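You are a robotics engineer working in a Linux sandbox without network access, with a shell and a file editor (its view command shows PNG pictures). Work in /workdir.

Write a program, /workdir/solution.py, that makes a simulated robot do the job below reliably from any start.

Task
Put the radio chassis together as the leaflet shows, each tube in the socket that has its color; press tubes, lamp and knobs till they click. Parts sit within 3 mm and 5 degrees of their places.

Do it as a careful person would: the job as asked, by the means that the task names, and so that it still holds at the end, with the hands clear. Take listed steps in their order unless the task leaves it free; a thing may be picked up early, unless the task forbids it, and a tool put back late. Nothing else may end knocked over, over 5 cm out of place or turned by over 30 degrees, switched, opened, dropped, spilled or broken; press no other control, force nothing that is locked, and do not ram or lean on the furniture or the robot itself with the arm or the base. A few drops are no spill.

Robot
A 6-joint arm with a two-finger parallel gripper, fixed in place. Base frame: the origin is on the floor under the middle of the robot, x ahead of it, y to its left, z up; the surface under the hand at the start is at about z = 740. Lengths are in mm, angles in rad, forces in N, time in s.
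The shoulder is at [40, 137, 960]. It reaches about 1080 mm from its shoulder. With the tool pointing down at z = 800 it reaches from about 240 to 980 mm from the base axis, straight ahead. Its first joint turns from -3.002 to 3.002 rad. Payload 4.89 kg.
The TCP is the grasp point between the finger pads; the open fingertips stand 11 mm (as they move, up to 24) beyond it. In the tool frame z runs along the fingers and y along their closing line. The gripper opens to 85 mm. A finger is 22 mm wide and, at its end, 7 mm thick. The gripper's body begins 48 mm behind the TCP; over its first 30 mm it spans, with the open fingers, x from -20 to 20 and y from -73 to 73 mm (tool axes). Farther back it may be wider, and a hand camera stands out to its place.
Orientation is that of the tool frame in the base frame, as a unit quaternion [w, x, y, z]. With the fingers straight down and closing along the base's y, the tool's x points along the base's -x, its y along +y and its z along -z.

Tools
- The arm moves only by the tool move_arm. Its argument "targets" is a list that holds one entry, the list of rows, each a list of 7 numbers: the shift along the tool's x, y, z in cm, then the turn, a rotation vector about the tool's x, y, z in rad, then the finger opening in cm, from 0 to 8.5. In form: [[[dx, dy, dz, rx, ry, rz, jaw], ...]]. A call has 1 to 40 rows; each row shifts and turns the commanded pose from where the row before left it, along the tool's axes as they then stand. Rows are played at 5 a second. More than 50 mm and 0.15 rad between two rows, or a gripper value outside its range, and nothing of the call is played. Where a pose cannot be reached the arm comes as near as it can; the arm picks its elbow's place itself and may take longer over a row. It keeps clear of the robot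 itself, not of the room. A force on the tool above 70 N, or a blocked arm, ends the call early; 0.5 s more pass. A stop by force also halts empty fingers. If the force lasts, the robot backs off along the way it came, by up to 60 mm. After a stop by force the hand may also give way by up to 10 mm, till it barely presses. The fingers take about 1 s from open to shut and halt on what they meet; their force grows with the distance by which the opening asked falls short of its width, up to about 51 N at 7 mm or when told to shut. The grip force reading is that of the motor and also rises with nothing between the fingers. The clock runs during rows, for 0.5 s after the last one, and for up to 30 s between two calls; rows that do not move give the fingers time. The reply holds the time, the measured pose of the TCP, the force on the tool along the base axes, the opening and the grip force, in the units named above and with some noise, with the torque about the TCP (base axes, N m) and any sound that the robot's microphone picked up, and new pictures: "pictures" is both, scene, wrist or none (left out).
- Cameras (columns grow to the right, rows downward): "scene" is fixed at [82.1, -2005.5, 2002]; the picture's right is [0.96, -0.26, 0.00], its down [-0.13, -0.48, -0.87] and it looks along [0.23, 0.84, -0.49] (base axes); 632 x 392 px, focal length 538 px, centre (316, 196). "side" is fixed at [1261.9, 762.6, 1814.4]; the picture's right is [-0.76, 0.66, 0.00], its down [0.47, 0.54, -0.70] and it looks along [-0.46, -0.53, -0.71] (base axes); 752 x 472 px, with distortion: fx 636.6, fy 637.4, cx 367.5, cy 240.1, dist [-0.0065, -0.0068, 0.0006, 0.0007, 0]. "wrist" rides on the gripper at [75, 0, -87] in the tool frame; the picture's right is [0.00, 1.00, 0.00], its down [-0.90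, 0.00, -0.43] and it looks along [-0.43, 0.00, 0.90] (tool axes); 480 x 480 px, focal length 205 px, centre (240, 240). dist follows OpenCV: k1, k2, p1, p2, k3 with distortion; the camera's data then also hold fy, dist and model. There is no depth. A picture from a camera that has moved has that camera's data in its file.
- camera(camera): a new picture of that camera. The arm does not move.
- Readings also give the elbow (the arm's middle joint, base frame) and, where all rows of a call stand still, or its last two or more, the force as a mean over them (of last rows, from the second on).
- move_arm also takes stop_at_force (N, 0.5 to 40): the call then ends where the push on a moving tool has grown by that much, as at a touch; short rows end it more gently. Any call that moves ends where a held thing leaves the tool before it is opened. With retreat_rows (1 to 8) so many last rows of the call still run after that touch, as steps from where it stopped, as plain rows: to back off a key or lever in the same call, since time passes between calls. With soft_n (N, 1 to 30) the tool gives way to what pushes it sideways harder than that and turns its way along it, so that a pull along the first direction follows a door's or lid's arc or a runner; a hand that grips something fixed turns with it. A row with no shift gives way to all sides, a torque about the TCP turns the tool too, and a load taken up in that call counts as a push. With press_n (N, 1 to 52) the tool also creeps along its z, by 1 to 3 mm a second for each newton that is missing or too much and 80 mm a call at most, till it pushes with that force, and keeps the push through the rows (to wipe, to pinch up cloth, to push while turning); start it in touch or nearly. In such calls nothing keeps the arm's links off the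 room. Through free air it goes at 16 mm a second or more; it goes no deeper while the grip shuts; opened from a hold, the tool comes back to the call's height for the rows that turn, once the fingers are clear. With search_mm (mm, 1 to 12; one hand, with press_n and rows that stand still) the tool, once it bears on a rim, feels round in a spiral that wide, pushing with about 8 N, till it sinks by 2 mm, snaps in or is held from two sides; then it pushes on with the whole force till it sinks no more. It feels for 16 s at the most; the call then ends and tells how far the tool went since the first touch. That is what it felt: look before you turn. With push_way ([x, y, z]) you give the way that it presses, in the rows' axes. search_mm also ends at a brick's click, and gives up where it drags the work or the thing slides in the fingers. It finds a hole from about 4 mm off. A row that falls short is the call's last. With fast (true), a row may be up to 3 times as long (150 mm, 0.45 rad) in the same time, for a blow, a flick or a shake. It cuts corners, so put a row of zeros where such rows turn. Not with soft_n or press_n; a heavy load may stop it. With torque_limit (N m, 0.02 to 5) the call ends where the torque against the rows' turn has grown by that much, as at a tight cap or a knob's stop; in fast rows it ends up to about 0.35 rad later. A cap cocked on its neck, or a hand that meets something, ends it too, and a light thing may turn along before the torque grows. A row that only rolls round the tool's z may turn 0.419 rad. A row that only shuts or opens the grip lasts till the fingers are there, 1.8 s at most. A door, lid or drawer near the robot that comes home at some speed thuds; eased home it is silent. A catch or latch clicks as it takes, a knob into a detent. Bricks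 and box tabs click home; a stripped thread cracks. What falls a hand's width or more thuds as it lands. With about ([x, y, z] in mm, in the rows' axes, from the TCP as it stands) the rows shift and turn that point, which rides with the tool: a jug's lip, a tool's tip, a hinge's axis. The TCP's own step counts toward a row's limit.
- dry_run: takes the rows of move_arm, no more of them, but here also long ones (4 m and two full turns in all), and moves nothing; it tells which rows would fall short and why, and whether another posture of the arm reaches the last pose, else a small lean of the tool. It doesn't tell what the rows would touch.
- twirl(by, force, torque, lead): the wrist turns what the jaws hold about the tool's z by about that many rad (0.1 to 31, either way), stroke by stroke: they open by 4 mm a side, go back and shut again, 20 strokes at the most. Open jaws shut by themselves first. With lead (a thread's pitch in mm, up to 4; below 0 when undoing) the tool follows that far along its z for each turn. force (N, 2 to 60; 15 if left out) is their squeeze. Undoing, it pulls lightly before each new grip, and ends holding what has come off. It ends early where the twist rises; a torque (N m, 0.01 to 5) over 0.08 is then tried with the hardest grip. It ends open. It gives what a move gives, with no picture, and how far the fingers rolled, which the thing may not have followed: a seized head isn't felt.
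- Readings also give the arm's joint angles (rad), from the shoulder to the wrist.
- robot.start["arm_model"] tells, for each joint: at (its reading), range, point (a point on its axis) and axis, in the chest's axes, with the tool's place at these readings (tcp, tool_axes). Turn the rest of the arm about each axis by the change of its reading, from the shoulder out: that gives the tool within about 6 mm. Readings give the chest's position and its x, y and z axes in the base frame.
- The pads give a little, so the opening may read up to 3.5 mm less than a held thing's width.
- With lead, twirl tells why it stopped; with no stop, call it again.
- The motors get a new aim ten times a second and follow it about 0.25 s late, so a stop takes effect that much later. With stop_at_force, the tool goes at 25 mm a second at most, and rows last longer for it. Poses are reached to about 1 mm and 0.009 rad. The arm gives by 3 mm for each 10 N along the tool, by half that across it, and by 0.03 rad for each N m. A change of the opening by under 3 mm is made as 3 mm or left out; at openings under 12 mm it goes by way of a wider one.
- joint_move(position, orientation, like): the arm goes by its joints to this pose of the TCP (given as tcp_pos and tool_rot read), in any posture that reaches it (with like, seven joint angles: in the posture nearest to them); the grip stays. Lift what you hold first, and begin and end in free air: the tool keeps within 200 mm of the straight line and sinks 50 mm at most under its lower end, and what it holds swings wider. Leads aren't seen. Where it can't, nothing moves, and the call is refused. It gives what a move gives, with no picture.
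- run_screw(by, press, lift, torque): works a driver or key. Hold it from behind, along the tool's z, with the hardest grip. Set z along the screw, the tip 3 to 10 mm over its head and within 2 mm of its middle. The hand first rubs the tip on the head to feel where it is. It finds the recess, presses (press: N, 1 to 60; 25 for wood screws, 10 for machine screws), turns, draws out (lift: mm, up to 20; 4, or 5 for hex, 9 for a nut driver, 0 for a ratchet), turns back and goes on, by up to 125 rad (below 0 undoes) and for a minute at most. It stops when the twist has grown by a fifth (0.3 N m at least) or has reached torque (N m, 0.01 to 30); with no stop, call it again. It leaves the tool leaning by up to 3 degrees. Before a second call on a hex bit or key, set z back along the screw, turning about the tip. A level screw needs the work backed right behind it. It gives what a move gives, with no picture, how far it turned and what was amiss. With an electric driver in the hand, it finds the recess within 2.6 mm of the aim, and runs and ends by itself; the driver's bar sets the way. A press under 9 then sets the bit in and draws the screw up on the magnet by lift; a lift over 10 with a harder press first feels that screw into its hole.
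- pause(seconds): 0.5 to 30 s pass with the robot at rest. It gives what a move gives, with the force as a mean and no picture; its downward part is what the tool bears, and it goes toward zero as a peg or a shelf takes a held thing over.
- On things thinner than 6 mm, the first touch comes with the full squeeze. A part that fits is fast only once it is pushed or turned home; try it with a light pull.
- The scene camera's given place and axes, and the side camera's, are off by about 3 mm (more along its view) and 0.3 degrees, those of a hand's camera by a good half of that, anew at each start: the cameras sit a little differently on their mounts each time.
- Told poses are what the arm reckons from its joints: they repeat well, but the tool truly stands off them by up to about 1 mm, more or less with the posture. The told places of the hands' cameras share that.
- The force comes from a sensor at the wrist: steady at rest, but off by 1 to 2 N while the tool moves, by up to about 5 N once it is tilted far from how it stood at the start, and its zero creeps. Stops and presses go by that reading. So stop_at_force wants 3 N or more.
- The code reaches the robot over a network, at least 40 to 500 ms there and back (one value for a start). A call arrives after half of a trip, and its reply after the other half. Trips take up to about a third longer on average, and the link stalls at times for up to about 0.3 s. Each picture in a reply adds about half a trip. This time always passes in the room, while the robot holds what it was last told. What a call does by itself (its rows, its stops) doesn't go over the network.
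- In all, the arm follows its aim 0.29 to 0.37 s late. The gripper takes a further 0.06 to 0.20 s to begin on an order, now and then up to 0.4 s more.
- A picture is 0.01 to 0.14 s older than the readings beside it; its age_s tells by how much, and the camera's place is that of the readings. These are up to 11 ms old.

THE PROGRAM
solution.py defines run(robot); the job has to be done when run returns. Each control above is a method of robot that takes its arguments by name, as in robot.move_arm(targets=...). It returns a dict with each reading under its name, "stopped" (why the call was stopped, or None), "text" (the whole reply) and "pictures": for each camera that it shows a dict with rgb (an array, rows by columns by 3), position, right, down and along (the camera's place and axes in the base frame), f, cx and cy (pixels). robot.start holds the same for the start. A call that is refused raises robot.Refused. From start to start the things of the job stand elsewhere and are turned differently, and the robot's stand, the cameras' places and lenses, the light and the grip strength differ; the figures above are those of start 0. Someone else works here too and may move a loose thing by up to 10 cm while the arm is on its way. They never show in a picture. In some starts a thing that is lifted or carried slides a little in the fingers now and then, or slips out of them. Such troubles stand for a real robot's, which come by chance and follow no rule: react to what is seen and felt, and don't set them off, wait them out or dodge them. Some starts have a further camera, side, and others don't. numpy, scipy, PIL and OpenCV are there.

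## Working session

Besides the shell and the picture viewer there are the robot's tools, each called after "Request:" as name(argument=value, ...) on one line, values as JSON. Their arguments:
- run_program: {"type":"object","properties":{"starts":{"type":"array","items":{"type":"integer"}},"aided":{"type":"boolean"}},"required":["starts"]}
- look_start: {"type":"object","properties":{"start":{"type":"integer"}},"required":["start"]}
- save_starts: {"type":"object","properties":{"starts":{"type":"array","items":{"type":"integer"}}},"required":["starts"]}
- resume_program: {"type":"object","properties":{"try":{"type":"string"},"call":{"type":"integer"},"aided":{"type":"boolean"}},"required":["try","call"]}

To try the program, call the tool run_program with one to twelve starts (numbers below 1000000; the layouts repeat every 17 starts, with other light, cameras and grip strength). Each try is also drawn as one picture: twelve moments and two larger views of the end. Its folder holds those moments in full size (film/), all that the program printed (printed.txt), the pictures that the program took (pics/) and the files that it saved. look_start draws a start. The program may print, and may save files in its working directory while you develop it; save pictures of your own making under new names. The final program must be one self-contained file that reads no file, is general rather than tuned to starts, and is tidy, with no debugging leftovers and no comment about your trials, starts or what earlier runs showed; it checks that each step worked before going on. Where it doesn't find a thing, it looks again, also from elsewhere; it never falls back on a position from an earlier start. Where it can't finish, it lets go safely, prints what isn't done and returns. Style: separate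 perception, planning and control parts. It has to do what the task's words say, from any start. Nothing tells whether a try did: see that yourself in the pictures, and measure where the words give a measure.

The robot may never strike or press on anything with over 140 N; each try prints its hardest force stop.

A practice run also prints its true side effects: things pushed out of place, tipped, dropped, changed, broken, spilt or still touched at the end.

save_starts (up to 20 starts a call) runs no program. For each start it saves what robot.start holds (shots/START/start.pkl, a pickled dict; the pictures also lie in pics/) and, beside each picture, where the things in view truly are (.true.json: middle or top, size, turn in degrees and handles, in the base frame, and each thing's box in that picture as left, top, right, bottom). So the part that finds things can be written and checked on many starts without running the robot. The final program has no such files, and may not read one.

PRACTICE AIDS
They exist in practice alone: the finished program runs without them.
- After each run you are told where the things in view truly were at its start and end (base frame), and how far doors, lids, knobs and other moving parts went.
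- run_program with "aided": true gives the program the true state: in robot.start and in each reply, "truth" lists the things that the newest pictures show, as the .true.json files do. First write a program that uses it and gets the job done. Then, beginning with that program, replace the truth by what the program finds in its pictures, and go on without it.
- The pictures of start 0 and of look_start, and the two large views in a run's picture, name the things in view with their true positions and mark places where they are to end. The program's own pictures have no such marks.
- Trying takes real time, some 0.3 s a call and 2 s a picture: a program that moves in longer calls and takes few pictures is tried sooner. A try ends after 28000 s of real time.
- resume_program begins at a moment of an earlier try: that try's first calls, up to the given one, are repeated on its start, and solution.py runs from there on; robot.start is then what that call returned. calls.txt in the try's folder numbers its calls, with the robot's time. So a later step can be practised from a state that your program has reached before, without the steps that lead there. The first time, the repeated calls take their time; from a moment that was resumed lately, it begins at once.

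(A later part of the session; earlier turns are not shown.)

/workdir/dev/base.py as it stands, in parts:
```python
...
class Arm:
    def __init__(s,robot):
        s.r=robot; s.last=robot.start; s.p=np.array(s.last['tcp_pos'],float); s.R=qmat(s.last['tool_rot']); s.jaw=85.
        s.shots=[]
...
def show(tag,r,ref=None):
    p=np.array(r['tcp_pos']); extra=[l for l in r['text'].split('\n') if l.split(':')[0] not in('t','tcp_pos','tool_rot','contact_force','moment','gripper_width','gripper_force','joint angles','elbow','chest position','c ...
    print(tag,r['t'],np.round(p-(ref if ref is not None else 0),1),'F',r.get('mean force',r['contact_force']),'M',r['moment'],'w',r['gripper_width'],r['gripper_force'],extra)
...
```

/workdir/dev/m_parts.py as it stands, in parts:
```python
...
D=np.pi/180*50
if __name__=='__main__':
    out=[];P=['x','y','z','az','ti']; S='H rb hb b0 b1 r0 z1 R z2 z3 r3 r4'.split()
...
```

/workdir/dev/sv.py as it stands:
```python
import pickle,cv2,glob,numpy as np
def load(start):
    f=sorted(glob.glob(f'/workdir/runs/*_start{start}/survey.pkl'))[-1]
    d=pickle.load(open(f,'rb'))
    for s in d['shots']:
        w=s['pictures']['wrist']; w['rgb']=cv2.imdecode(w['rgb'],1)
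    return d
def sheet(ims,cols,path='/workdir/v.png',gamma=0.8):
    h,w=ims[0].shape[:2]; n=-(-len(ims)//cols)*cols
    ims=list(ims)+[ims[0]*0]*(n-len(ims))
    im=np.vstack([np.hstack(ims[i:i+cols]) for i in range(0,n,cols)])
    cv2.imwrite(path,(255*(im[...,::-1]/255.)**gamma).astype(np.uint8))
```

View /workdir/v.png

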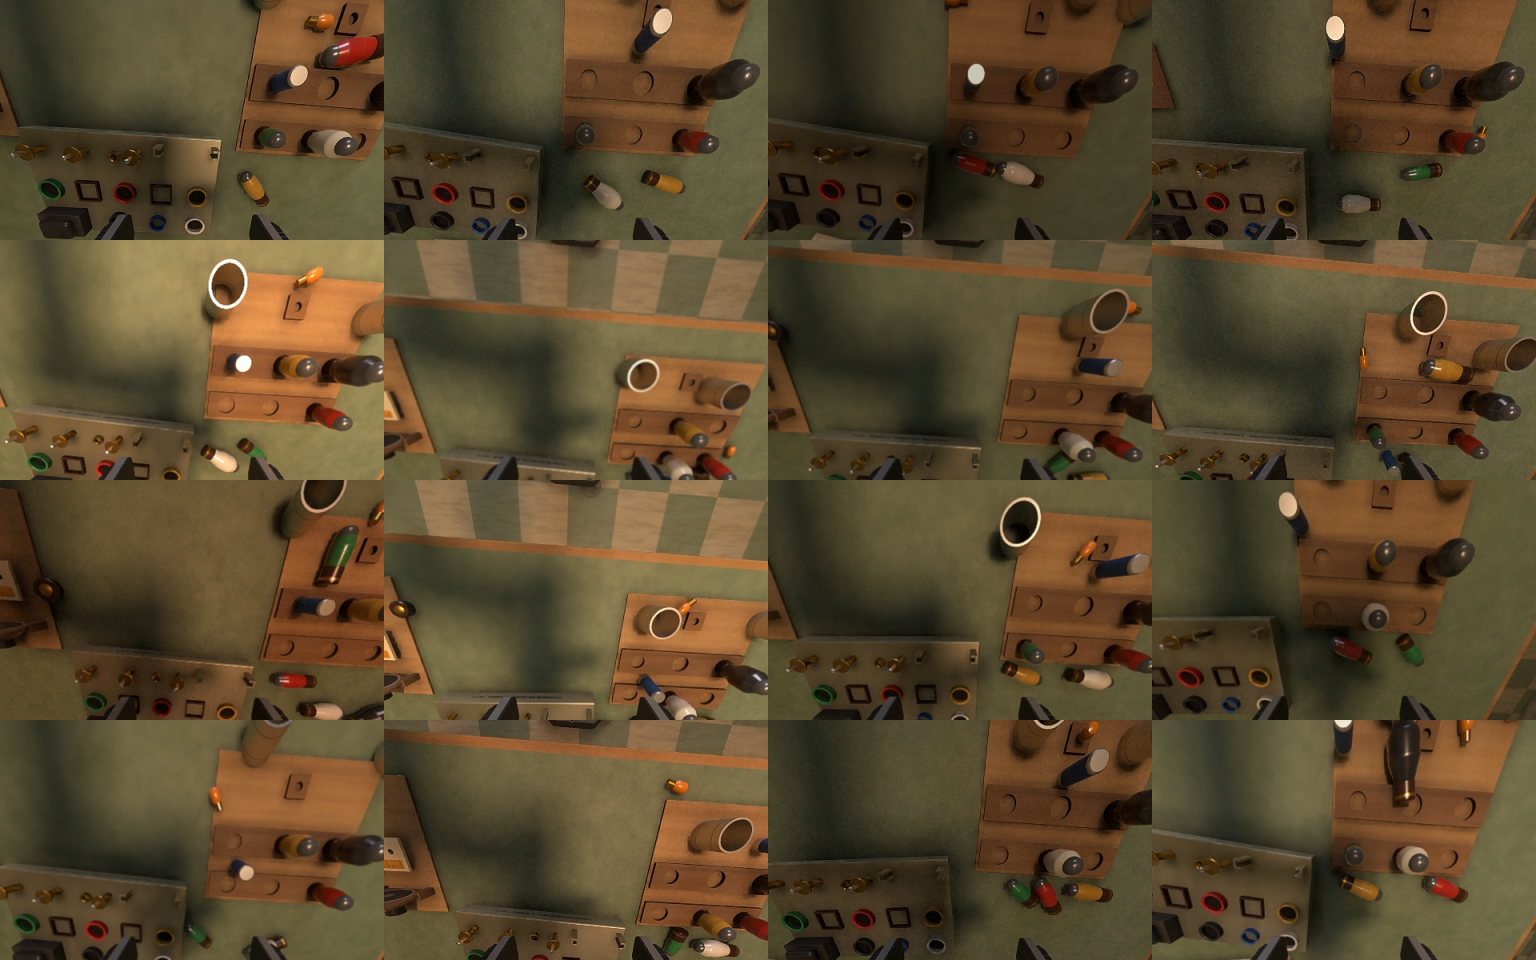

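```bash
mkdir -p /workdir/src && cd /workdir/src && cat > a_geometry.py <<'E'
"""Puts the radio chassis together as its leaflet shows.

The file has five sections: geometry, the models of the kit and the hand, perception, planning and
control. Poses are 4 x 4 matrices in the base frame; lengths are in mm and angles in rad.
"""
from dataclasses import dataclass, field
from functools import lru_cache
from itertools import product

import cv2
import numpy as np
from scipy import ndimage
from scipy.spatial import cKDTree
from scipy.spatial.transform import Rotation

# ======================================================================================
# Geometry
# ======================================================================================

UP = np.array([0.0, 0.0, 1.0])
X, Y, Z = np.eye(3)


def frame(rotation=np.eye(3), origin=(0.0, 0.0, 0.0)):
    """Poses from rotations and origins; leading axes are broadcast."""
    rotation, origin = np.asarray(rotation, float), np.asarray(origin, float)
    pose = np.zeros(np.broadcast_shapes(rotation.shape[:-2], origin.shape[:-1]) + (4, 4))
    pose[..., :3, :3], pose[..., :3, 3], pose[..., 3, 3] = rotation, origin, 1.0
    return pose


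def shift(x=0.0, y=0.0, z=0.0):
    return frame(origin=np.stack(np.broadcast_arrays(x, y, z), -1))


def turn(vector):
    """Poses that turn by these rotation vectors."""
    vector = np.asarray(vector, float)
    return frame(Rotation.from_rotvec(vector.reshape(-1, 3)).as_matrix().reshape(vector.shape + (3,)))


def about(axis, angle):
    return turn(np.multiply.outer(angle, axis))


def rotation_vector(pose):
    rotation = pose[..., :3, :3]
    return Rotation.from_matrix(rotation.reshape(-1, 3, 3)).as_rotvec().reshape(rotation.shape[:-1])


def inverse(pose):
    back = np.swapaxes(pose[..., :3, :3], -1, -2)
    return frame(back, -(back @ pose[..., :3, 3:])[..., 0])


def rotate(pose, vectors):
    return vectors @ np.swapaxes(pose[..., :3, :3], -1, -2)


def apply(pose, points):
    points = np.asarray(points, float)
    return rotate(pose, points) + (pose[..., :3, 3] if points.ndim == 1 else pose[..., None, :3, 3])


def moved(pose, offset):
    """The pose shifted along the base axes."""
    return frame(origin=offset) @ pose


def turned(pose, vector, pivot):
    """The pose turned by a rotation vector about a point, both in the base frame."""
    return frame(origin=pivot) @ turn(vector) @ frame(origin=-np.asarray(pivot)) @ pose


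def length(vectors):
    return np.linalg.norm(vectors, axis=-1)


def unit(vectors):
    return vectors / np.maximum(length(vectors), 1e-9)[..., None]


def dot(a, b):
    return (a * b).sum(-1)


def angle_between(a, b):
    return np.arctan2(length(np.cross(a, b)), dot(a, b))


def spread(low, high, step):
    """The middles of equal pieces of an interval, about a step long."""
    count = max(1, round((high - low) / step))
    return low + (np.arange(count) + 0.5) * (high - low) / count


def circle(radius, step):
    angles = spread(0, 2 * np.pi, min(step / max(radius, 1e-6), np.pi / 5))
    return np.stack([np.cos(angles), np.sin(angles), 0 * angles], 1)


def slab(start, step, low, high):
    """The range of t within 0..1 for which start + t * step lies between low and high on all axes."""
    step = np.where(np.abs(step) < 1e-9, 1e-9, step)
    first, second = (low - start) / step, (high - start) / step
    return (np.maximum(np.minimum(first, second).max(-1), 0.0),
            np.minimum(np.maximum(first, second).min(-1), 1.0))


class Box:
    """A box along the axes of its frame; `cavity` is a box that is cut out of it."""

    def __init__(self, low, high, colour, cavity=None, at=np.eye(4)):
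        self.low, self.high = np.minimum(low, high).astype(float), np.maximum(low, high).astype(float)
        self.colour, self.cavity, self.at, self.back = colour, cavity, at, inverse(at)

    def holds(self, points, margin=0.0):
        return np.all((points > self.low - margin) & (points < self.high + margin), -1)

    def blocks(self, start, step, skin):
        enter, leave = slab(start, step, self.low + skin, self.high - skin)
        hit = enter < leave
        if self.cavity:
            hit &= ~(self.cavity.holds(start + enter[:, None] * step, skin)
                     & self.cavity.holds(start + leave[:, None] * step, skin))
        return hit

    def hollowed(self, sample, step, sign):
        """Samples of this box less its cavity, together with those of the cavity's walls."""
        points, vectors = sample(self, step)
        if not self.cavity:
            return points, vectors
        walls = Box(np.maximum(self.low, self.cavity.low), np.minimum(self.high, self.cavity.high), None)
        inner, inner_vectors = sample(walls, step)
        keep, inner_keep = ~self.cavity.holds(points, -0.01), ~self.cavity.holds(inner, -0.01)
        return (np.vstack([points[keep], inner[inner_keep]]),
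                np.vstack([vectors[keep], sign * inner_vectors[inner_keep]]))

    def lattice(self, step, fixed):
        """Points spread over the box, with the coordinates in `fixed` set to the values given."""
        ranges = [[fixed[k]] if k in fixed else spread(self.low[k], self.high[k], step) for k in range(3)]
        return np.stack(np.meshgrid(*ranges), -1).reshape(-1, 3)

    def plain_faces(self, step):
        faces = [(self.lattice(step, {k: side[k]}), sign * np.eye(3)[k])
                 for k in range(3) for sign, side in ((-1, self.low), (1, self.high))]
        return np.vstack([p for p, _ in faces]), np.vstack([0 * p + n for p, n in faces])

    def plain_edges(self, step):
        lines = [(self.lattice(step, {(k + 1) % 3: a[(k + 1) % 3], (k + 2) % 3: b[(k + 2) % 3]}), np.eye(3)[k])
                 for k in range(3) for a, b in product((self.low, self.high), repeat=2)]
        return np.vstack([p for p, _ in lines]), np.vstack([0 * p + t for p, t in lines])

    def faces(self, step):
        return self.hollowed(Box.plain_faces, step, -1)

    def edges(self, step):
        return self.hollowed(Box.plain_edges, step, 1)

    def sections(self, step):
        return np.zeros((0, 8))


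class Cone:
    """A cone stump round the z axis of its frame. `rims` tells which of its ends show as edges."""

    def __init__(self, heights, radii, colour, bore=0.0, at=np.eye(4), rims=(True, True)):
        self.heights, self.radii = np.array(heights, float), np.array(radii, float) * np.ones(2)
        self.colour, self.bore, self.at, self.back, self.rims = colour, bore, at, inverse(at), rims
        self.slope = (self.radii[1] - self.radii[0]) / (self.heights[1] - self.heights[0])

    def radius(self, z):
        return self.radii[0] + self.slope * (z - self.heights[0])

    def blocks(self, start, step, skin):
        enter, leave = slab(start[:, 2:], step[:, 2:], self.heights[0] + skin / 4, self.heights[1] - skin / 4)
        radius, growth = self.radius(start[:, 2]) - skin, self.slope * step[:, 2]
        start, step = start[:, :2], step[:, :2]
        curvature = np.maximum(dot(step, step) - growth ** 2, 1e-9)
        nearest = np.clip((radius * growth - dot(start, step)) / curvature, enter, leave)
        t = np.stack([enter, nearest, leave])
        distance = length(start + t[..., None] * step)
        hit = (enter < leave) & np.any(distance < radius + t * growth, 0)
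        return hit & (distance.max(0) > self.bore + skin) if self.bore else hit

    def faces(self, step):
        rings = [(z, self.radius(z), 1, -self.slope) for z in spread(*self.heights, step / np.hypot(1, self.slope))]
        rings += [(z, self.bore, -1, 0) for z in spread(*self.heights, step) if self.bore]
        rings += [(z, r, 0, sign) for z, outer, sign in zip(self.heights, self.radii, (-1, 1))
                  for r in spread(self.bore, outer, step)]
        return (np.vstack([r * circle(r, step) + z * Z for z, r, _, _ in rings]),
                unit(np.vstack([out * circle(r, step) + up * Z for _, r, out, up in rings])))

    def edges(self, step):
        rings = [(z, r) for z, outer, shown in zip(self.heights, self.radii, self.rims) if shown
                 for r in (outer, self.bore) if r]
        none = [np.zeros((0, 3))]
        return (np.vstack(none + [r * circle(r, step) + z * Z for z, r in rings]),
                np.vstack(none + [np.cross(Z, circle(r, step)) for _, r in rings]))

    def sections(self, step):
        """Cuts across the axis as rows of middle, axis, radius and slope; they give the outline."""
        heights = spread(*self.heights, step) if np.ptp(self.heights) > 2.2 else []
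        rows = [[*apply(self.at, z * Z), *self.at[:3, 2], self.radius(z), self.slope] for z in heights]
        return np.reshape(rows, (-1, 8))


def lathe(*profile):
    """Cones from a start (z, r) and further points (z, r, colour, whether an edge shows there)."""
    return [Cone((a[0], b[0]), (a[1], b[1]), b[2], rims=(a is profile[0], b[3]))
            for a, b in zip(profile, profile[1:])]


class Shape:
    """Solids that form one body, with points sampled on its faces and on its edges."""

    def __init__(self, solids, step=4.0):
        self.solids = solids
        points, normals, colours = self.sample(lambda solid: solid.faces(step))
        free = ~self.blocks(points + 0.1 * normals, 0.01 * normals, 0.0)
        self.points, self.normals, self.colours = points[free], normals[free], colours[free]
        points, tangents, _ = self.sample(lambda solid: solid.edges(step))
        free = ~self.blocks(points, 0.01 * tangents, 0.3)
        self.edge_points, self.edge_tangents = points[free], tangents[free]
        self.sections = np.vstack([solid.sections(step) for solid in solids])
        self.cloud = np.vstack([self.points, self.edge_points])
        self.middle = (self.cloud.min(0) + self.cloud.max(0)) / 2
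        self.radius = length(self.cloud - self.middle).max()

    def sample(self, method):
        samples = [(solid, *method(solid)) for solid in self.solids]
        return (np.vstack([apply(s.at, p) for s, p, _ in samples]),
                np.vstack([rotate(s.at, v) for s, _, v in samples]),
                np.concatenate([np.full(len(p), s.colour) for s, p, _ in samples]))

    def blocks(self, start, step, skin=0.2):
        """Which of the segments from start to start + step pass deeper than `skin` through the body."""
        hit = np.zeros(len(start), bool)
        for solid in self.solids:
            hit |= solid.blocks(apply(solid.back, start), rotate(solid.back, step), skin)
        return hit

    def outline(self, eye):
        """Points and tangents of the edges and of the outline seen from `eye` (own frame)."""
        middle, axis, radius, slope = np.split(self.sections, [3, 6, 7], 1)
        along = dot(eye - middle, axis)[:, None]
        across = eye - middle - along * axis
        cosine = (radius + slope * along) / np.maximum(length(across), 1e-6)[:, None]
        seen = np.abs(cosine[:, 0]) < 1
        sine = np.sqrt(np.maximum(1 - cosine ** 2, 0))
        sides = [cosine * unit(across) + sign * sine * np.cross(axis, unit(across)) for sign in (-1, 1)]
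        return (np.vstack([self.edge_points] + [(middle + radius * side)[seen] for side in sides]),
                np.vstack([self.edge_tangents] + [unit(axis + slope * side)[seen] for side in sides]))


E
cat > b_models.py <<'E'
# ======================================================================================
# Models of the kit and of the hand
# ======================================================================================
# A part's frame has z up and x to the back as the part sits on the chassis, and its origin in the
# middle of its foot. The chassis has x to its back, y to its left and its origin on the table.

DECK = 40.0
SOCKETS = {'green': (4, -120), 'red': (4, 0), 'gold': (4, 120), 'black': (62, -16), 'white': (62, 120)}
CAPACITOR_RING, LAMP_RING = (62, 52), (-56, -10)
CAN_FRAMES = (4, -60), (4, 60)
SHAFTS = (-63, -114), (-63, -52), (-63, 26)
SPEAKER_SLOTS = (-72.2, 100.05)


def slots(x, y, z, height, colour):
    """The two upright channels that hold the speaker's panel."""
    return [Box((-6.3, s * 35.75, 0), (6.3, s * 44.95, height), colour, at=shift(x, y, z),
                cavity=Box((-3.4, 0, -5), (3.4, s * 41.8, height + 5), None)) for s in (-1, 1)]


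def chassis_shape():
    def ring(place, radius, bore, height, colour):
        return Cone((0, height), radius, colour, bore, shift(*place, DECK))

    solids = [Box((-88.8, -147.4, 0), (88.8, 151, DECK), 'steel'),
              Box((40.3, -137, DECK), (83.5, -72, DECK + 38.6), 'iron'),
              ring(CAPACITOR_RING, 14.5, 10.85, 11, 'blue ring'), ring(LAMP_RING, 8, 4.9, 7, 'brass')]
    solids += [ring(place, 17.5, 13.75, 10.2, colour + ' ring') for colour, place in SOCKETS.items()]
    solids += [Box((-17.7, -17.7, 0), (17.7, 17.7, 8), 'bakelite', at=shift(*place, DECK),
                   cavity=Box((-14.87, -14.87, -5), (14.87, 14.87, 15), None)) for place in CAN_FRAMES]
    for place in SHAFTS:
        at = shift(*place, DECK)
        solids += [Cone((0, 31.2), 4.8, 'brass', at=at, rims=(True, False)), Cone((31.2, 33), 11, 'brass', at=at),
                   Cone((33, 49.2), 3, 'steel', at=at, rims=(True, False)),
                   Cone((49.2, 51), (3, 1.5), 'steel', at=at, rims=(False, False))]
    return Shape(solids + slots(*SPEAKER_SLOTS, DECK, 31.4, 'steel'))


def tube_tray_shape():
    solids = [Box((-100.5, -110, 0), (100.5, 110, 6), 'wood'), Box((-80, -14, 6), (-52, 14, 12.8), 'dark wood')]
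    return Shape(solids + [Box((x - 22, -100, 6), (x + 22, 100, 14), 'dark wood') for x in (9, 79)], 5)


def parts_tray_shape():
    return Shape([Box((-105, -115, 0), (105, 115, 6), 'wood')] + slots(62.5, 58, 6, 28, 'dark wood'), 5)


def tube_shape(colour, height, radius, belly, neck):
    rise = height - neck[0]
    return Shape(lathe((0, 11.7), (3.4, 12.5, 'bakelite', True), (7.1, 12.5, 'brass', True),
                       (20.5, 12.4, 'bakelite', True), (belly[0], radius, colour, False),
                       (belly[1], radius, colour, False), (*neck, colour, True),
                       *[(neck[0] + rise * np.sin(a), 11.5 * np.cos(a), 'getter', False) for a in (0.45, 0.9, 1.3)]))


def capacitor_shape():
    return Shape(lathe((0, 9.5), (2, 10.5, 'aluminium', True), (62, 10.5, 'blue', True),
                       (66, 9.3, 'aluminium', True)), 3)


def lamp_shape():
    return Shape(lathe((0, 4), (11, 4.2, 'brass', True), (15.7, 6.8, 'amber', False),
                       (24.6, 6.8, 'amber', False), (30, 4.9, 'amber', True)), 2)


def shield_shape():
    return Shape([Cone((0, 0.5), 19.5, 'aluminium', 17.2, rims=(True, False)),
                  Cone((0.5, 57.5), 19.5, 'mirror', 17.2, rims=(False, False)),
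                  Cone((57.5, 58), 19.5, 'aluminium', 17.2, rims=(False, True))])


def knob_shape(radius, cap):
    return Shape(lathe((0, radius), (14.6, radius, 'bakelite', False), (16.4, radius - 1.8, 'bakelite', True))
                 + [Cone((15.5, 17.2), cap, 'brass', rims=(False, True))], 3)


def can_shape():
    return Shape([Box((-14, -14, 0), (14, 14, 60), 'copper'), Cone((59, 60.2), 4, 'iron')], 3.5)


def speaker_shape():
    at = shift(z=39.5) @ about(Y, np.pi / 2)
    return Shape([Box((-2.25, -40.75, 0), (2.25, 40.75, 84), 'board'),
                  Cone((-2.45, -1), 35, 'gasket', 31, at), Cone((-2.45, -1), 31, 'paper', 7.4, at, (False, False)),
                  Cone((-2.45, -1), 7.4, 'gasket', at=at), Cone((2.25, 16.5), (30.7, 14.5), 'basket', at=at),
                  Cone((16.5, 29), 12, 'iron', at=at)])


def dial_shape():
    return Shape([Box((-25, -88, 0), (25, 88, 5), 'ivory'), Box((7, -83, 4), (21, 83, 5.2), 'scale')]
                 + [Cone((4, 5.2), 3.6, 'hole', at=shift(-5, y)) for y in (-70, -8, 70)])


def finger_reach(opening):
    """How far the fingertips stand beyond the TCP."""
    return np.sqrt(57.15 ** 2 - (opening / 2 - 4.9) ** 2) - 32.6


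@lru_cache(None)
def hand_boxes(opening):
    """The hand as boxes in the tool frame; the two pads come first."""
    tip, inner = finger_reach(opening), opening / 2
    finger = [(11, inner, inner + 7.5, tip - 37.5, tip), (9, inner + 5, inner + 14, tip - 37.5, tip - 13),
              (19.5, inner + 1, inner + 15, tip - 66, tip - 38), (14, inner + 8, inner + 25, tip - 50, tip - 35),
              (14, inner + 8, inner + 32, -95, tip - 44)]
    boxes = [Box((-x, s * y0, z0), (x, s * y1, z1), None) for x, y0, y1, z0, z1 in finger for s in (-1, 1)]
    return boxes + [Box((-20, -max(inner + 8, 40), -100), (20, max(inner + 8, 40), -48), None),
                    Box((-38, -42, -145), (38, 42, -84), None)]


E
cat > c_perception.py <<'E'
# ======================================================================================
# Perception
# ======================================================================================


def read_pose(reply):
    return frame(Rotation.from_quat(np.roll(reply['tool_rot'], -1)).as_matrix(), reply['tcp_pos'])


def camera_pose(picture):
    axes = np.stack([picture['right'], picture['down'], picture['along']], 1)
    return frame(Rotation.from_matrix(axes).as_matrix(), picture['position'])


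class Camera:
    """The wrist camera: its told and its true pose in the tool frame, and the colour of the light."""

    def __init__(self, start):
        tool = frame(Rotation.from_matrix(np.transpose(start['arm_model']['tool_axes'])).as_matrix(), start['tcp_pos'])
        self.told = inverse(tool) @ camera_pose(start['pictures']['wrist'])
        self.mount = self.told.copy()


class View:
    """A picture of the wrist camera, with the pose of the tool that it was taken from."""

    def __init__(self, reply, camera):
        picture = reply['pictures']['wrist']
        self.camera, self.focal = camera, picture['f']
        self.centre = np.array([picture['cx'], picture['cy']]) - 0.5
        self.tool = frame((camera_pose(picture) @ inverse(camera.told))[:3, :3], reply['tcp_pos'])
        self.opening = round(reply['gripper_width'])
        self.rgb = picture['rgb']
        self.size = np.array(self.rgb.shape[1::-1])
        self.tone = np.sqrt(cv2.GaussianBlur(self.rgb.astype(np.float32), (0, 0), 0.7) / 255 + 0.02)
        self.grain = np.median(length(self.tone[:, 2:] - self.tone[:, :-2])) / 2

    @property
    def pose(self):
        return self.tool @ self.camera.mount

    def pixels(self, local):
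        """The pixels of points given in the camera's frame."""
        return self.centre + self.focal * local[..., :2] / np.maximum(local[..., 2:], 1.0)

    def project(self, points):
        return self.pixels(apply(inverse(self.pose), points))

    def frames(self, pixels, border=4):
        return np.all((pixels > border) & (pixels < self.size - 1 - border), -1)

    def sees(self, points, things):
        """Which points are in the picture and hidden neither by the hand nor by (shape, pose) things."""
        eye = self.pose[:3, 3]
        seen = self.frames(self.project(points))
        start = points + 0.6 * unit(eye - points)
        step = eye - start
        local = apply(inverse(self.tool), start), rotate(inverse(self.tool), step)
        for box in hand_boxes(self.opening):
            seen &= ~box.blocks(*local, -0.7)
        for shape, pose in things:
            offset = apply(pose, shape.middle) - start
            t = np.clip(dot(offset, step) / dot(step, step), 0, 1)
            near = seen & (length(offset - t[:, None] * step) < shape.radius + 2)
            if near.any():
                back = inverse(pose)
                seen[near] = ~shape.blocks(apply(back, start[near]), rotate(back, step[near]))
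        return seen

    def find_edges(self, pixels, normals, reach):
        """The offsets along the normals of the best edges within reach, and their strengths (0..1)."""
        offsets = np.arange(-reach - 1, reach + 1.01, 1 / 3)
        line = pixels[:, None] + normals[:, None] * offsets[:, None]
        tangents = (normals[:, ::-1] * (-1, 1))[:, None]
        before, on, after = (lookup(self.tone, line + k * tangents, cv2.INTER_CUBIC) for k in (-1, 0, 1))
        profile = (before + on + after) / 3
        slope = length(profile[:, 4:] - profile[:, :-4]) * 0.75
        peaks = (slope[:, 1:-1] >= slope[:, :-2]) & (slope[:, 1:-1] > slope[:, 2:])
        merit = peaks * slope[:, 1:-1] * np.exp(-0.5 * (offsets[3:-3] / (0.6 * reach)) ** 2)
        rows, best = np.arange(len(pixels)), merit.argmax(1) + 1
        left, peak, right = (slope[rows, best + k] for k in (-1, 0, 1))
        fraction = np.clip(0.5 * (left - right) / np.minimum(left - 2 * peak + right, -1e-9), -1, 1)
        across = np.maximum(peak - length(after - before)[rows, best + 2] / 2, 0) * merit.any(1)
        return offsets[best + 2] + fraction / 3, across ** 2 / (across ** 2 + (2.5 * self.grain + 0.004) ** 2)


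def lookup(image, pixels, how=cv2.INTER_LINEAR):
    """The image's values at pixels given as an array of rows by columns by 2."""
    return cv2.remap(image, pixels.astype(np.float32), None, how)


@dataclass
class Match:
    """A pose fitted to pictures. `support` is the share of the edges in view that were found."""
    pose: np.ndarray
    support: float = 0.0
    count: int = 0
    sigma: np.ndarray = None


def edge_equations(view, points, tangents, pivot, reach):
    """Measures edges. Returns offsets, strengths and the offsets' slopes by body and camera motion."""
    camera = view.pose
    local, direction = apply(inverse(camera), points), rotate(inverse(camera), tangents)
    pixels = view.pixels(local)
    along = view.pixels(local + 0.1 * direction) - pixels
    normals = unit(along)[:, ::-1] * (-1, 1)
    offsets, strengths = view.find_edges(pixels, normals, reach)
    slope = np.c_[normals, -dot(normals, local[:, :2]) / local[:, 2]] * (view.focal / local[:, 2:])
    in_base = rotate(camera, slope)
    return offsets, strengths, np.c_[in_base, np.cross(points - pivot, in_base), -slope, -np.cross(local, slope)]


def fit(shape, pose, views, others=(), reaches=(4, 3, 2, 2), freedom=(5, 5, 5, 0.3, 0.3, 0.3), axes=np.eye(3),
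        calibrate=False):
    """Moves a shape till its edges lie on those in the pictures.

    `freedom` is the expected error of the pose along and about `axes`. With `calibrate` the
    camera's mount is corrected as well.
    """
    basis = np.kron(np.eye(2), axes)
    stiffness = np.zeros((12, 12))
    stiffness[:6, :6] = basis @ np.diag(1 / np.square(freedom)) @ basis.T
    stiffness[6:, 6:] = np.diag(1 / np.square([4, 4, 4, 0.01, 0.01, 0.01])) * (1 if calibrate else 1e12)
    total, outlines = np.zeros(12), []
    for stage, reach in enumerate(reaches):
        if stage in (0, len(reaches) - 2):
            outlines = [(view, *visible_outline(shape, pose, view, others)) for view in views]
        pivot = apply(pose, shape.middle)
        equations = [edge_equations(view, apply(pose, points), rotate(pose, tangents), pivot, reach)
                     for view, points, tangents in outlines if len(points)]
        if not equations:
            return Match(pose)
        offsets, strengths, slopes = (np.concatenate(column) for column in zip(*equations))
        step = np.zeros(12)
        for width in np.geomspace(0.6 * reach, max(0.5, 0.25 * reach), 5):
            weights = strengths / (1 + ((offsets - slopes @ step) / width) ** 2) ** 2
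            normal = slopes.T @ (slopes * weights[:, None]) + stiffness
            step = np.linalg.solve(normal, slopes.T @ (weights * offsets) - stiffness @ total)
        total += step
        pose = moved(turned(pose, step[3:6], pivot), step[:3])
        if calibrate:
            views[0].camera.mount = views[0].camera.mount @ frame(origin=step[6:9]) @ turn(step[9:])
    support = np.mean(strengths * np.exp(-((offsets - slopes @ step) / 0.9) ** 2))
    return Match(pose, support, len(offsets), np.sqrt(np.diag(np.linalg.inv(normal)))[:6])


def visible_outline(shape, pose, view, others):
    eye = apply(inverse(pose), view.pose[:3, 3])
    points, tangents = shape.outline(eye)
    sideways = length(np.cross(unit(eye - points), tangents)) > 0.25
    points, tangents = points[sideways], tangents[sideways]
    seen = view.sees(apply(pose, points), [(shape, pose), *others])
    return points[seen], tangents[seen]


E
cd .. && cat > dev/lib.py <<'E'
import glob,sys,pickle,time
sys.path.insert(0,'/workdir/dev')
for f in sorted(glob.glob('/workdir/src/[a-z]_*.py')): exec(compile(open(f).read(),f,'exec'))
from sv import load,sheet
np.set_printoptions(suppress=True,linewidth=170,precision=2)
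STARTS=[102,103,104,122]+list(range(106,119))
def views_of(s):
    d=load(s); st=dict(d['start']); 
    w=dict(d['shots'][0]['pictures']['wrist']); T=frame(np.transpose(st['arm_model']['tool_axes']),st['tcp_pos'])@frame([[0,-0.9025,-0.4307],[1,0,0],[0,-0.4307,0.9025]],[75,0,-87.4])
    w.update(right=T[:3,0],down=T[:3,1],along=T[:3,2],position=T[:3,3]); st['pictures']={'wrist':w}
    cam=Camera(st); return d,cam,[View(r,cam) for r in d['shots']]
def overlay(view,things,sc=3,crop=None,others=(),gain=1.4):
    im=cv2.resize(np.clip(view.rgb*gain,0,255).astype(np.uint8),None,fx=sc,fy=sc,interpolation=cv2.INTER_CUBIC)
    for i,(sh,T) in enumerate(things):
        P,_=visible_outline(sh,T,view,list(things[:i])+list(things[i+1:])+list(others))
        for u,v in (view.project(apply(T,P))+.5)*sc-.5: cv2.circle(im,(int(round(u)),int(round(v))),1 if sc>3 else 0,(0,255,255),-1)
    if crop is not None:
        im=cv2.copyMakeBorder(im,*[300*sc]*4,cv2.BORDER_CONSTANT); l,t,r,b=[int((c+300)*sc) for c in crop]; im=im[t:b,l:r]
    return im
def closeups(views,things,c,n=4,half=55,px=260,others=()):
    vs=sorted([v for v in views if v.sees(c[None],[])[0] and v.frames(v.project(c),25)],key=lambda v:length(v.pose[:3,3]-c))[:n]; out=[]
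    for v in vs:
        u=v.project(c); h=int(min(200,half*205/apply(inverse(v.pose),c)[2])); u=u.astype(int)
        out.append(cv2.resize(overlay(v,things,4,(u[0]-h,u[1]-h,u[0]+h,u[1]+h),others),(px,px),interpolation=cv2.INTER_AREA))
    return out+[np.zeros((px,px,3),np.uint8)]*(n-len(out))
E
cat > dev/t1.py <<'E'
from lib import *
t=time.time(); CH=chassis_shape(); print(len(CH.points),len(CH.edge_points),time.time()-t)
res={}
for s in STARTS:
    d,cam,V=views_of(s)
    c=[x for x in d['truth'] if x['name']=='radio chassis'][0]
    T=shift(*c['centre'][:2],740)@about(Z,np.radians(c['yaw']+90))@shift(y=-1.9)
    t=time.time()
    vs=[v for v in V if v.frames(v.project(T[:3,3]),20)]
    m=fit(CH,T,vs,reaches=(7,6,5,4,3,2,2),freedom=(5,5,5,.001,.001,.05),calibrate=True)
    D=inverse(cam.told)@cam.mount
    print(s,len(vs),round(m.support,2),m.count,m.pose[:3,3]-T[:3,3],rotation_vector(m.pose@inverse(T))*1000,'cal',D[:3,3],rotation_vector(D)*1000,'%.4f'%V[0].grain,round(time.time()-t,1))
    res[s]=(cam.mount,m.pose)
pickle.dump(res,open('/workdir/dev/cal.pkl','wb'))
E
cd dev && python t1.py
```

```text
11590 1918 0.08692741394042969
102 13 0.69 12177 [-0.34  0.1   1.42] [ 0.25  0.04 -6.42] cal [-0.27  1.37  1.62] [-1.58  2.08 -0.64] 0.0043 0.7
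103 13 0.64 12570 [0.22 0.08 0.37] [-0.26  0.04 -4.42] cal [ 0.68 -0.69  2.01] [-0.16  0.21  3.93] 0.0073 0.7
104 13 0.64 12483 [-0.36  0.52 -0.51] [-0.09  1.08 -4.63] cal [ 1.11 -0.63 -1.3 ] [ 3.14  1.17 -0.1 ] 0.0043 0.7
122 13 0.64 12491 [-0.56  0.23 -0.12] [-0.12  0.18 -6.18] cal [ 1.33 -1.85 -1.37] [-1.41  0.01  5.6 ] 0.0083 0.7
106 13 0.65 11837 [-0.09 -0.12  0.32] [-0.4  -0.45 -2.71] cal [ 0.46 -0.59  0.32] [-0.04  0.83  1.82] 0.0046 0.6
107 13 0.46 10533 [-0.04 -0.4   0.84] [-0.69 -0.16  3.02] cal [ 0.97 -0.07 -1.58] [ 0.48 -1.18  3.96] 0.0055 0.6
108 13 0.57 11340 [0.35 0.52 0.77] [ 0.95  0.4  -7.37] cal [-0.61 -0.28  4.34] [ 1.93 -4.39 -0.81] 0.0043 0.6
109 14 0.63 11647 [-0.49  0.07  0.53] [-0.2   0.83 -6.74] cal [-0.91  0.46  1.36] [-1.32  4.53 -0.54] 0.0079 0.6
110 13 0.59 12031 [-0.11  1.01  0.56] [-0.89 -0.32  4.  ] cal [-1.38 -0.44  1.78] [-0.15  0.66  0.19] 0.0068 0.6
111 13 0.66 10810 [ 0.05 -0.38  0.49] [-0.47  0.4   3.07] cal [-1.05  0.33  4.8 ] [-0.12 -1.86 -0.53] 0.0047 0.6
112 13 0.62 12232 [ 0.32 -0.31  1.43] [ 0.11 -0.34  6.07] cal [-0.93 -0.09  1.27] [-2.8   1.5   3.16] 0.0057 0.6
113 12 0.53 11602 [-1.51 -0.19 -0.01] [ 0.42  0.34 -7.38] cal [-0.21 -0.08 -2.75] [ 1.28 -0.07  2.8 ] 0.0054 0.6
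114 14 0.56 12990 [-0.6   0.11  0.15] [-0.47  0.11  4.47] cal [-1.06  0.74 -1.31] [ 5.1  -0.51 -1.32] 0.0042 0.7
115 14 0.62 11891 [ 0.13 -0.32  0.82] [-1.26 -0.12  4.68] cal [1.55 0.71 0.83] [ 2.52 -4.05 -0.71] 0.0067 0.7
116 14 0.64 13255 [-0.1  -0.63  0.95] [ 0.41  0.03 -7.31] cal [-0.1  -1.93 -1.72] [-4.29 -0.55  2.61] 0.0075 0.7
117 13 0.64 12364 [0.75 0.73 0.74] [-0.07  0.35 -1.35] cal [ 1.24  0.92 -0.81] [ 5.34 -5.32  1.23] 0.0045 0.7
118 14 0.62 10454 [0.14 0.13 0.99] [ -0.9    0.24 -10.13] cal [1.54 2.4  2.57] [ 2.4  -1.01  2.62] 0.0050 0.6
```

```bash
cd /workdir/dev && cat > t2.py <<'E'
from lib import *
CH=chassis_shape(); T1=tube_tray_shape(); T2=parts_tray_shape()
SH={'white radio tube':tube_shape('white',86,17.6,(45,63),(73.7,12.1)),'green radio tube':tube_shape('green',66,13.6,(36,43.5),(53.7,12)),
'black radio tube':tube_shape('black',90,18.9,(46.5,66.8),(78,11.9)),'gold radio tube':tube_shape('gold',78,14.5,(41.6,56),(65.9,11.6)),'red radio tube':tube_shape('red',78,14.5,(41.6,56),(65.9,11.6)),
'filter capacitor':capacitor_shape(),'dial lamp':lamp_shape(),'tube shield':shield_shape(),'large tuning knob':knob_shape(15.8,8),'small radio knob':knob_shape(12.3,6.25),'coil can':can_shape(),'radio speaker':speaker_shape(),'dial plate':dial_shape()}
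cal=pickle.load(open('cal.pkl','rb'))
def near(V,c): return [v for v in V if v.sees(np.array([c],float),[])[0] and length(v.pose[:3,3]-c)<430]
if __name__=='__main__':
  out={}
  for s in STARTS:
    d,cam,V=views_of(s); cam.mount,Tc=cal[s]
    tr=[]
    for x in d['truth']:
        if x['name'] in SH and not any(y['name']==x['name'] and length(np.subtract(y['centre'],x['centre']))<10 for y in tr): tr.append(x)
    cx=[x for x in tr if x['name']=='dial plate'][0]
    t2=fit(T2,shift(*cx['centre'][:2],740),near(V,cx['centre']),reaches=(8,6,5,4,3,2,2),freedom=(9,9,1,.001,.001,.05))
    g=[max([(px,py) for px in (606,656,706,756) for py in (85,135,185,235,285)],key=lambda p:fit(T1,shift(*p,740),near(V,[*p,740]),reaches=(4,2),freedom=(9,9,1,.001,.001,.05)).support)][0]
    t1=fit(T1,shift(*g,740),near(V,[*g,740]),reaches=(8,6,5,4,3,2,2),freedom=(9,9,1,.001,.001,.05))
    res=[]
    for x in tr:
        sh=SH[x['name']]; c=np.array(x['centre']); ti=np.radians(x['tilt']); yaw=np.radians(x['yaw']+90)
        mid=shift(*-sh.middle); vs=near(V,c)
        if x['tilt']<3: C=[about(Z,yaw)]
        elif 'speaker' in x['name']: C=[about(Z,yaw)@about(Y,ti*k) for k in(1,-1)]+[about(Z,yaw+np.pi)@about(Y,ti*k) for k in(1,-1)]
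        elif x['tilt']<45: C=[about(Z,a)@about(Y,ti) for a in np.arange(8)*np.pi/4]
        else: C=[about(Z,yaw+a)@about(Y,ti) for a in np.arange(4)*np.pi/2]
        m=max((fit(sh,shift(*c)@R@mid,vs,[(CH,Tc),(T1,t1.pose),(T2,t2.pose)],reaches=(3,2,2),freedom=(2,2,2,.1,.1,.1)) for R in C),key=lambda m:m.support)
        res.append([x['name'],m.pose,x])
    txt=[]
    for i,(n,T,x) in enumerate(res):
        oth=[(CH,Tc),(T1,t1.pose),(T2,t2.pose)]+[(SH[a],b) for j,(a,b,_) in enumerate(res) if j!=i]
        m=fit(SH[n],T,near(V,x['centre']),oth,reaches=(2,2),freedom=(2,2,2,.1,.1,.1)); res[i][1]=m.pose
        e=length(apply(m.pose,SH[n].middle)-x['centre']); a=np.degrees(angle_between(m.pose[:3,2],UP))-x['tilt']
        txt.append(f"{n.split()[0][:3]}{n.split()[-1][:1]} {m.support:.2f}"+(f"!{e:.1f},{a:.0f}" if e>1.8 or abs(a)>3 else ''))
    print(s,'%.2f %.2f'%(t1.support,t2.support),' '.join(sorted(txt)))
    out[s]=dict(chassis=Tc,t1=t1.pose,t2=t2.pose,parts=res)
  pickle.dump(out,open('labels.pkl','wb'))
E
time python t2.py
```

```text
102 0.52 0.58 blat 0.70 coic 0.58 coic 0.59 dial 0.62 diap 0.86 filc 0.76 golt 0.76 gret 0.59 lark 0.70 rads 0.57 redt 0.70 smak 0.70 tubs 0.52 tubs 0.52 whit 0.71
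103 0.45 0.55 blat 0.52 coic 0.53 coic 0.58!2.3,-1 dial 0.64 diap 0.83 filc 0.71 golt 0.69 gret 0.49 lark 0.70 rads 0.49 redt 0.59 smak 0.67 tubs 0.48!2.7,1 tubs 0.49 whit 0.74
104 0.45 0.52 blat 0.56 coic 0.52 coic 0.56!2.1,1 dial 0.56 diap 0.80 filc 0.69 golt 0.60 gret 0.49 lark 0.72 rads 0.54 redt 0.62 smak 0.69 tubs 0.48 tubs 0.51 whit 0.71
122 0.42 0.62 blat 0.55 coic 0.49 coic 0.51 dial 0.60!1.9,0 diap 0.84 filc 0.72 golt 0.57 gret 0.59 lark 0.71 rads 0.54 redt 0.60!2.1,1 smak 0.74 tubs 0.49 tubs 0.50 whit 0.77
106 0.52 0.59 blat 0.58 coic 0.54 coic 0.57 dial 0.63!0.6,3 diap 0.76 filc 0.69 golt 0.67 gret 0.66 lark 0.70 rads 0.60!1.9,-1 redt 0.61 smak 0.67 tubs 0.46 tubs 0.47 whit 0.71
107 0.38 0.46 blat 0.48!1.9,2 coic 0.44 coic 0.46!2.9,1 dial 0.47!0.9,-3 diap 0.61 filc 0.47 golt 0.46 gret 0.47 lark 0.48 rads 0.46 redt 0.53 smak 0.54 smak 0.59!1.7,6 tubs 0.43 tubs 0.44 whit 0.57!2.0,2
108 0.46 0.58 blat 0.53 coic 0.54!3.2,0 coic 0.57!3.0,1 dial 0.56 diap 0.73 filc 0.60 golt 0.67 gret 0.57 lark 0.69 rads 0.50!2.0,-1 redt 0.57 smak 0.65 tubs 0.45 tubs 0.51!1.9,1 whit 0.64
109 0.46 0.57 blat 0.55 coic 0.55 coic 0.57 dial 0.56 diap 0.82 filc 0.63 golt 0.68 gret 0.55 lark 0.71 rads 0.54 redt 0.58 smak 0.71 tubs 0.47 tubs 0.53 whit 0.77
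110 0.45 0.57 blat 0.53 coic 0.51!1.8,1 coic 0.57!2.7,1 dial 0.48!1.1,-4 diap 0.74 filc 0.64 golt 0.59 gret 0.54 lark 0.60 rads 0.51 redt 0.61 smak 0.64 tubs 0.43 tubs 0.51 whit 0.68
111 0.50 0.57 blat 0.61 coic 0.60 coic 0.60 dial 0.55 diap 0.81 filc 0.67 golt 0.50 gret 0.69 lark 0.69 rads 0.55 redt 0.71 smak 0.65 tubs 0.51 tubs 0.57 whit 0.69
112 0.46 0.54 blat 0.52 coic 0.49 coic 0.52 dial 0.53 diap 0.78!1.9,0 filc 0.65 golt 0.63 gret 0.49 lark 0.68 rads 0.52 redt 0.54 smak 0.67!2.0,0 tubs 0.43 tubs 0.51 whit 0.69
113 0.40 0.51 blat 0.46 coic 0.53 coic 0.56!1.3,3 dial 0.50 diap 0.67!2.0,0 filc 0.51 golt 0.53!2.0,1 gret 0.47 lark 0.60 rads 0.49 redt 0.54 smak 0.52!1.5,-5 smak 0.55!2.0,2 tubs 0.42 tubs 0.49!2.4,3 whit 0.56
114 0.45 0.51 blat 0.53 coic 0.50 coic 0.52!1.9,2 dial 0.52 diap 0.67 filc 0.56 golt 0.60 gret 0.59 lark 0.64 rads 0.52!2.4,-0 redt 0.54 smak 0.66 tubs 0.44 tubs 0.46 whit 0.70
115 0.49 0.50 blat 0.55 coic 0.53 coic 0.60 dial 0.48 diap 0.73 filc 0.72 golt 0.59 gret 0.21 lark 0.61 rads 0.53 redt 0.59 smak 0.62 tubs 0.51 tubs 0.51 whit 0.74
116 0.49 0.55 blat 0.56 coic 0.51 coic 0.59 dial 0.61 diap 0.83 filc 0.66 golt 0.70 gret 0.61 lark 0.68 rads 0.53 redt 0.65 smak 0.72 tubs 0.51!2.0,1 tubs 0.55 whit 0.70
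117 0.46 0.55 blat 0.56 coic 0.52 coic 0.60!2.3,0 dial 0.55 diap 0.77 filc 0.71 golt 0.15!2.2,6 gret 0.54 lark 0.74 rads 0.52 redt 0.64 smak 0.66 smak 0.72 tubs 0.51!2.1,-1 tubs 0.53 whit 0.69
118 0.21 0.63 blat 0.59 coic 0.56!1.9,1 coic 0.59 dial 0.37!2.5,1 diap 0.80 filc 0.59 golt 0.68 gret 0.50!1.8,1 lark 0.72 rads 0.58 redt 0.66 smak 0.66 tubs 0.47 tubs 0.52 whit 0.61!2.3,0
real	0m43.465s
user	0m43.446s
sys	0m0.192s
```

```bash
cd /workdir/dev && cat > t3.py <<'E'
from t2 import *
L=pickle.load(open('labels.pkl','rb'))
ims=[]
for s,names in ((102,['radio speaker','coil can','tube shield']),(106,['radio speaker','small radio knob'])):
    d,cam,V=views_of(s); cam.mount=cal[s][0]
    for n in names:
        T=[p[1] for p in L[s]['parts'] if p[0]==n][0]
        ims+=closeups(V,[(SH[n],T)],apply(T,SH[n].middle),5,SH[n].radius*1.05,290)
sheet(ims,5)
E
python t3.py
```

```text
(no output)
```

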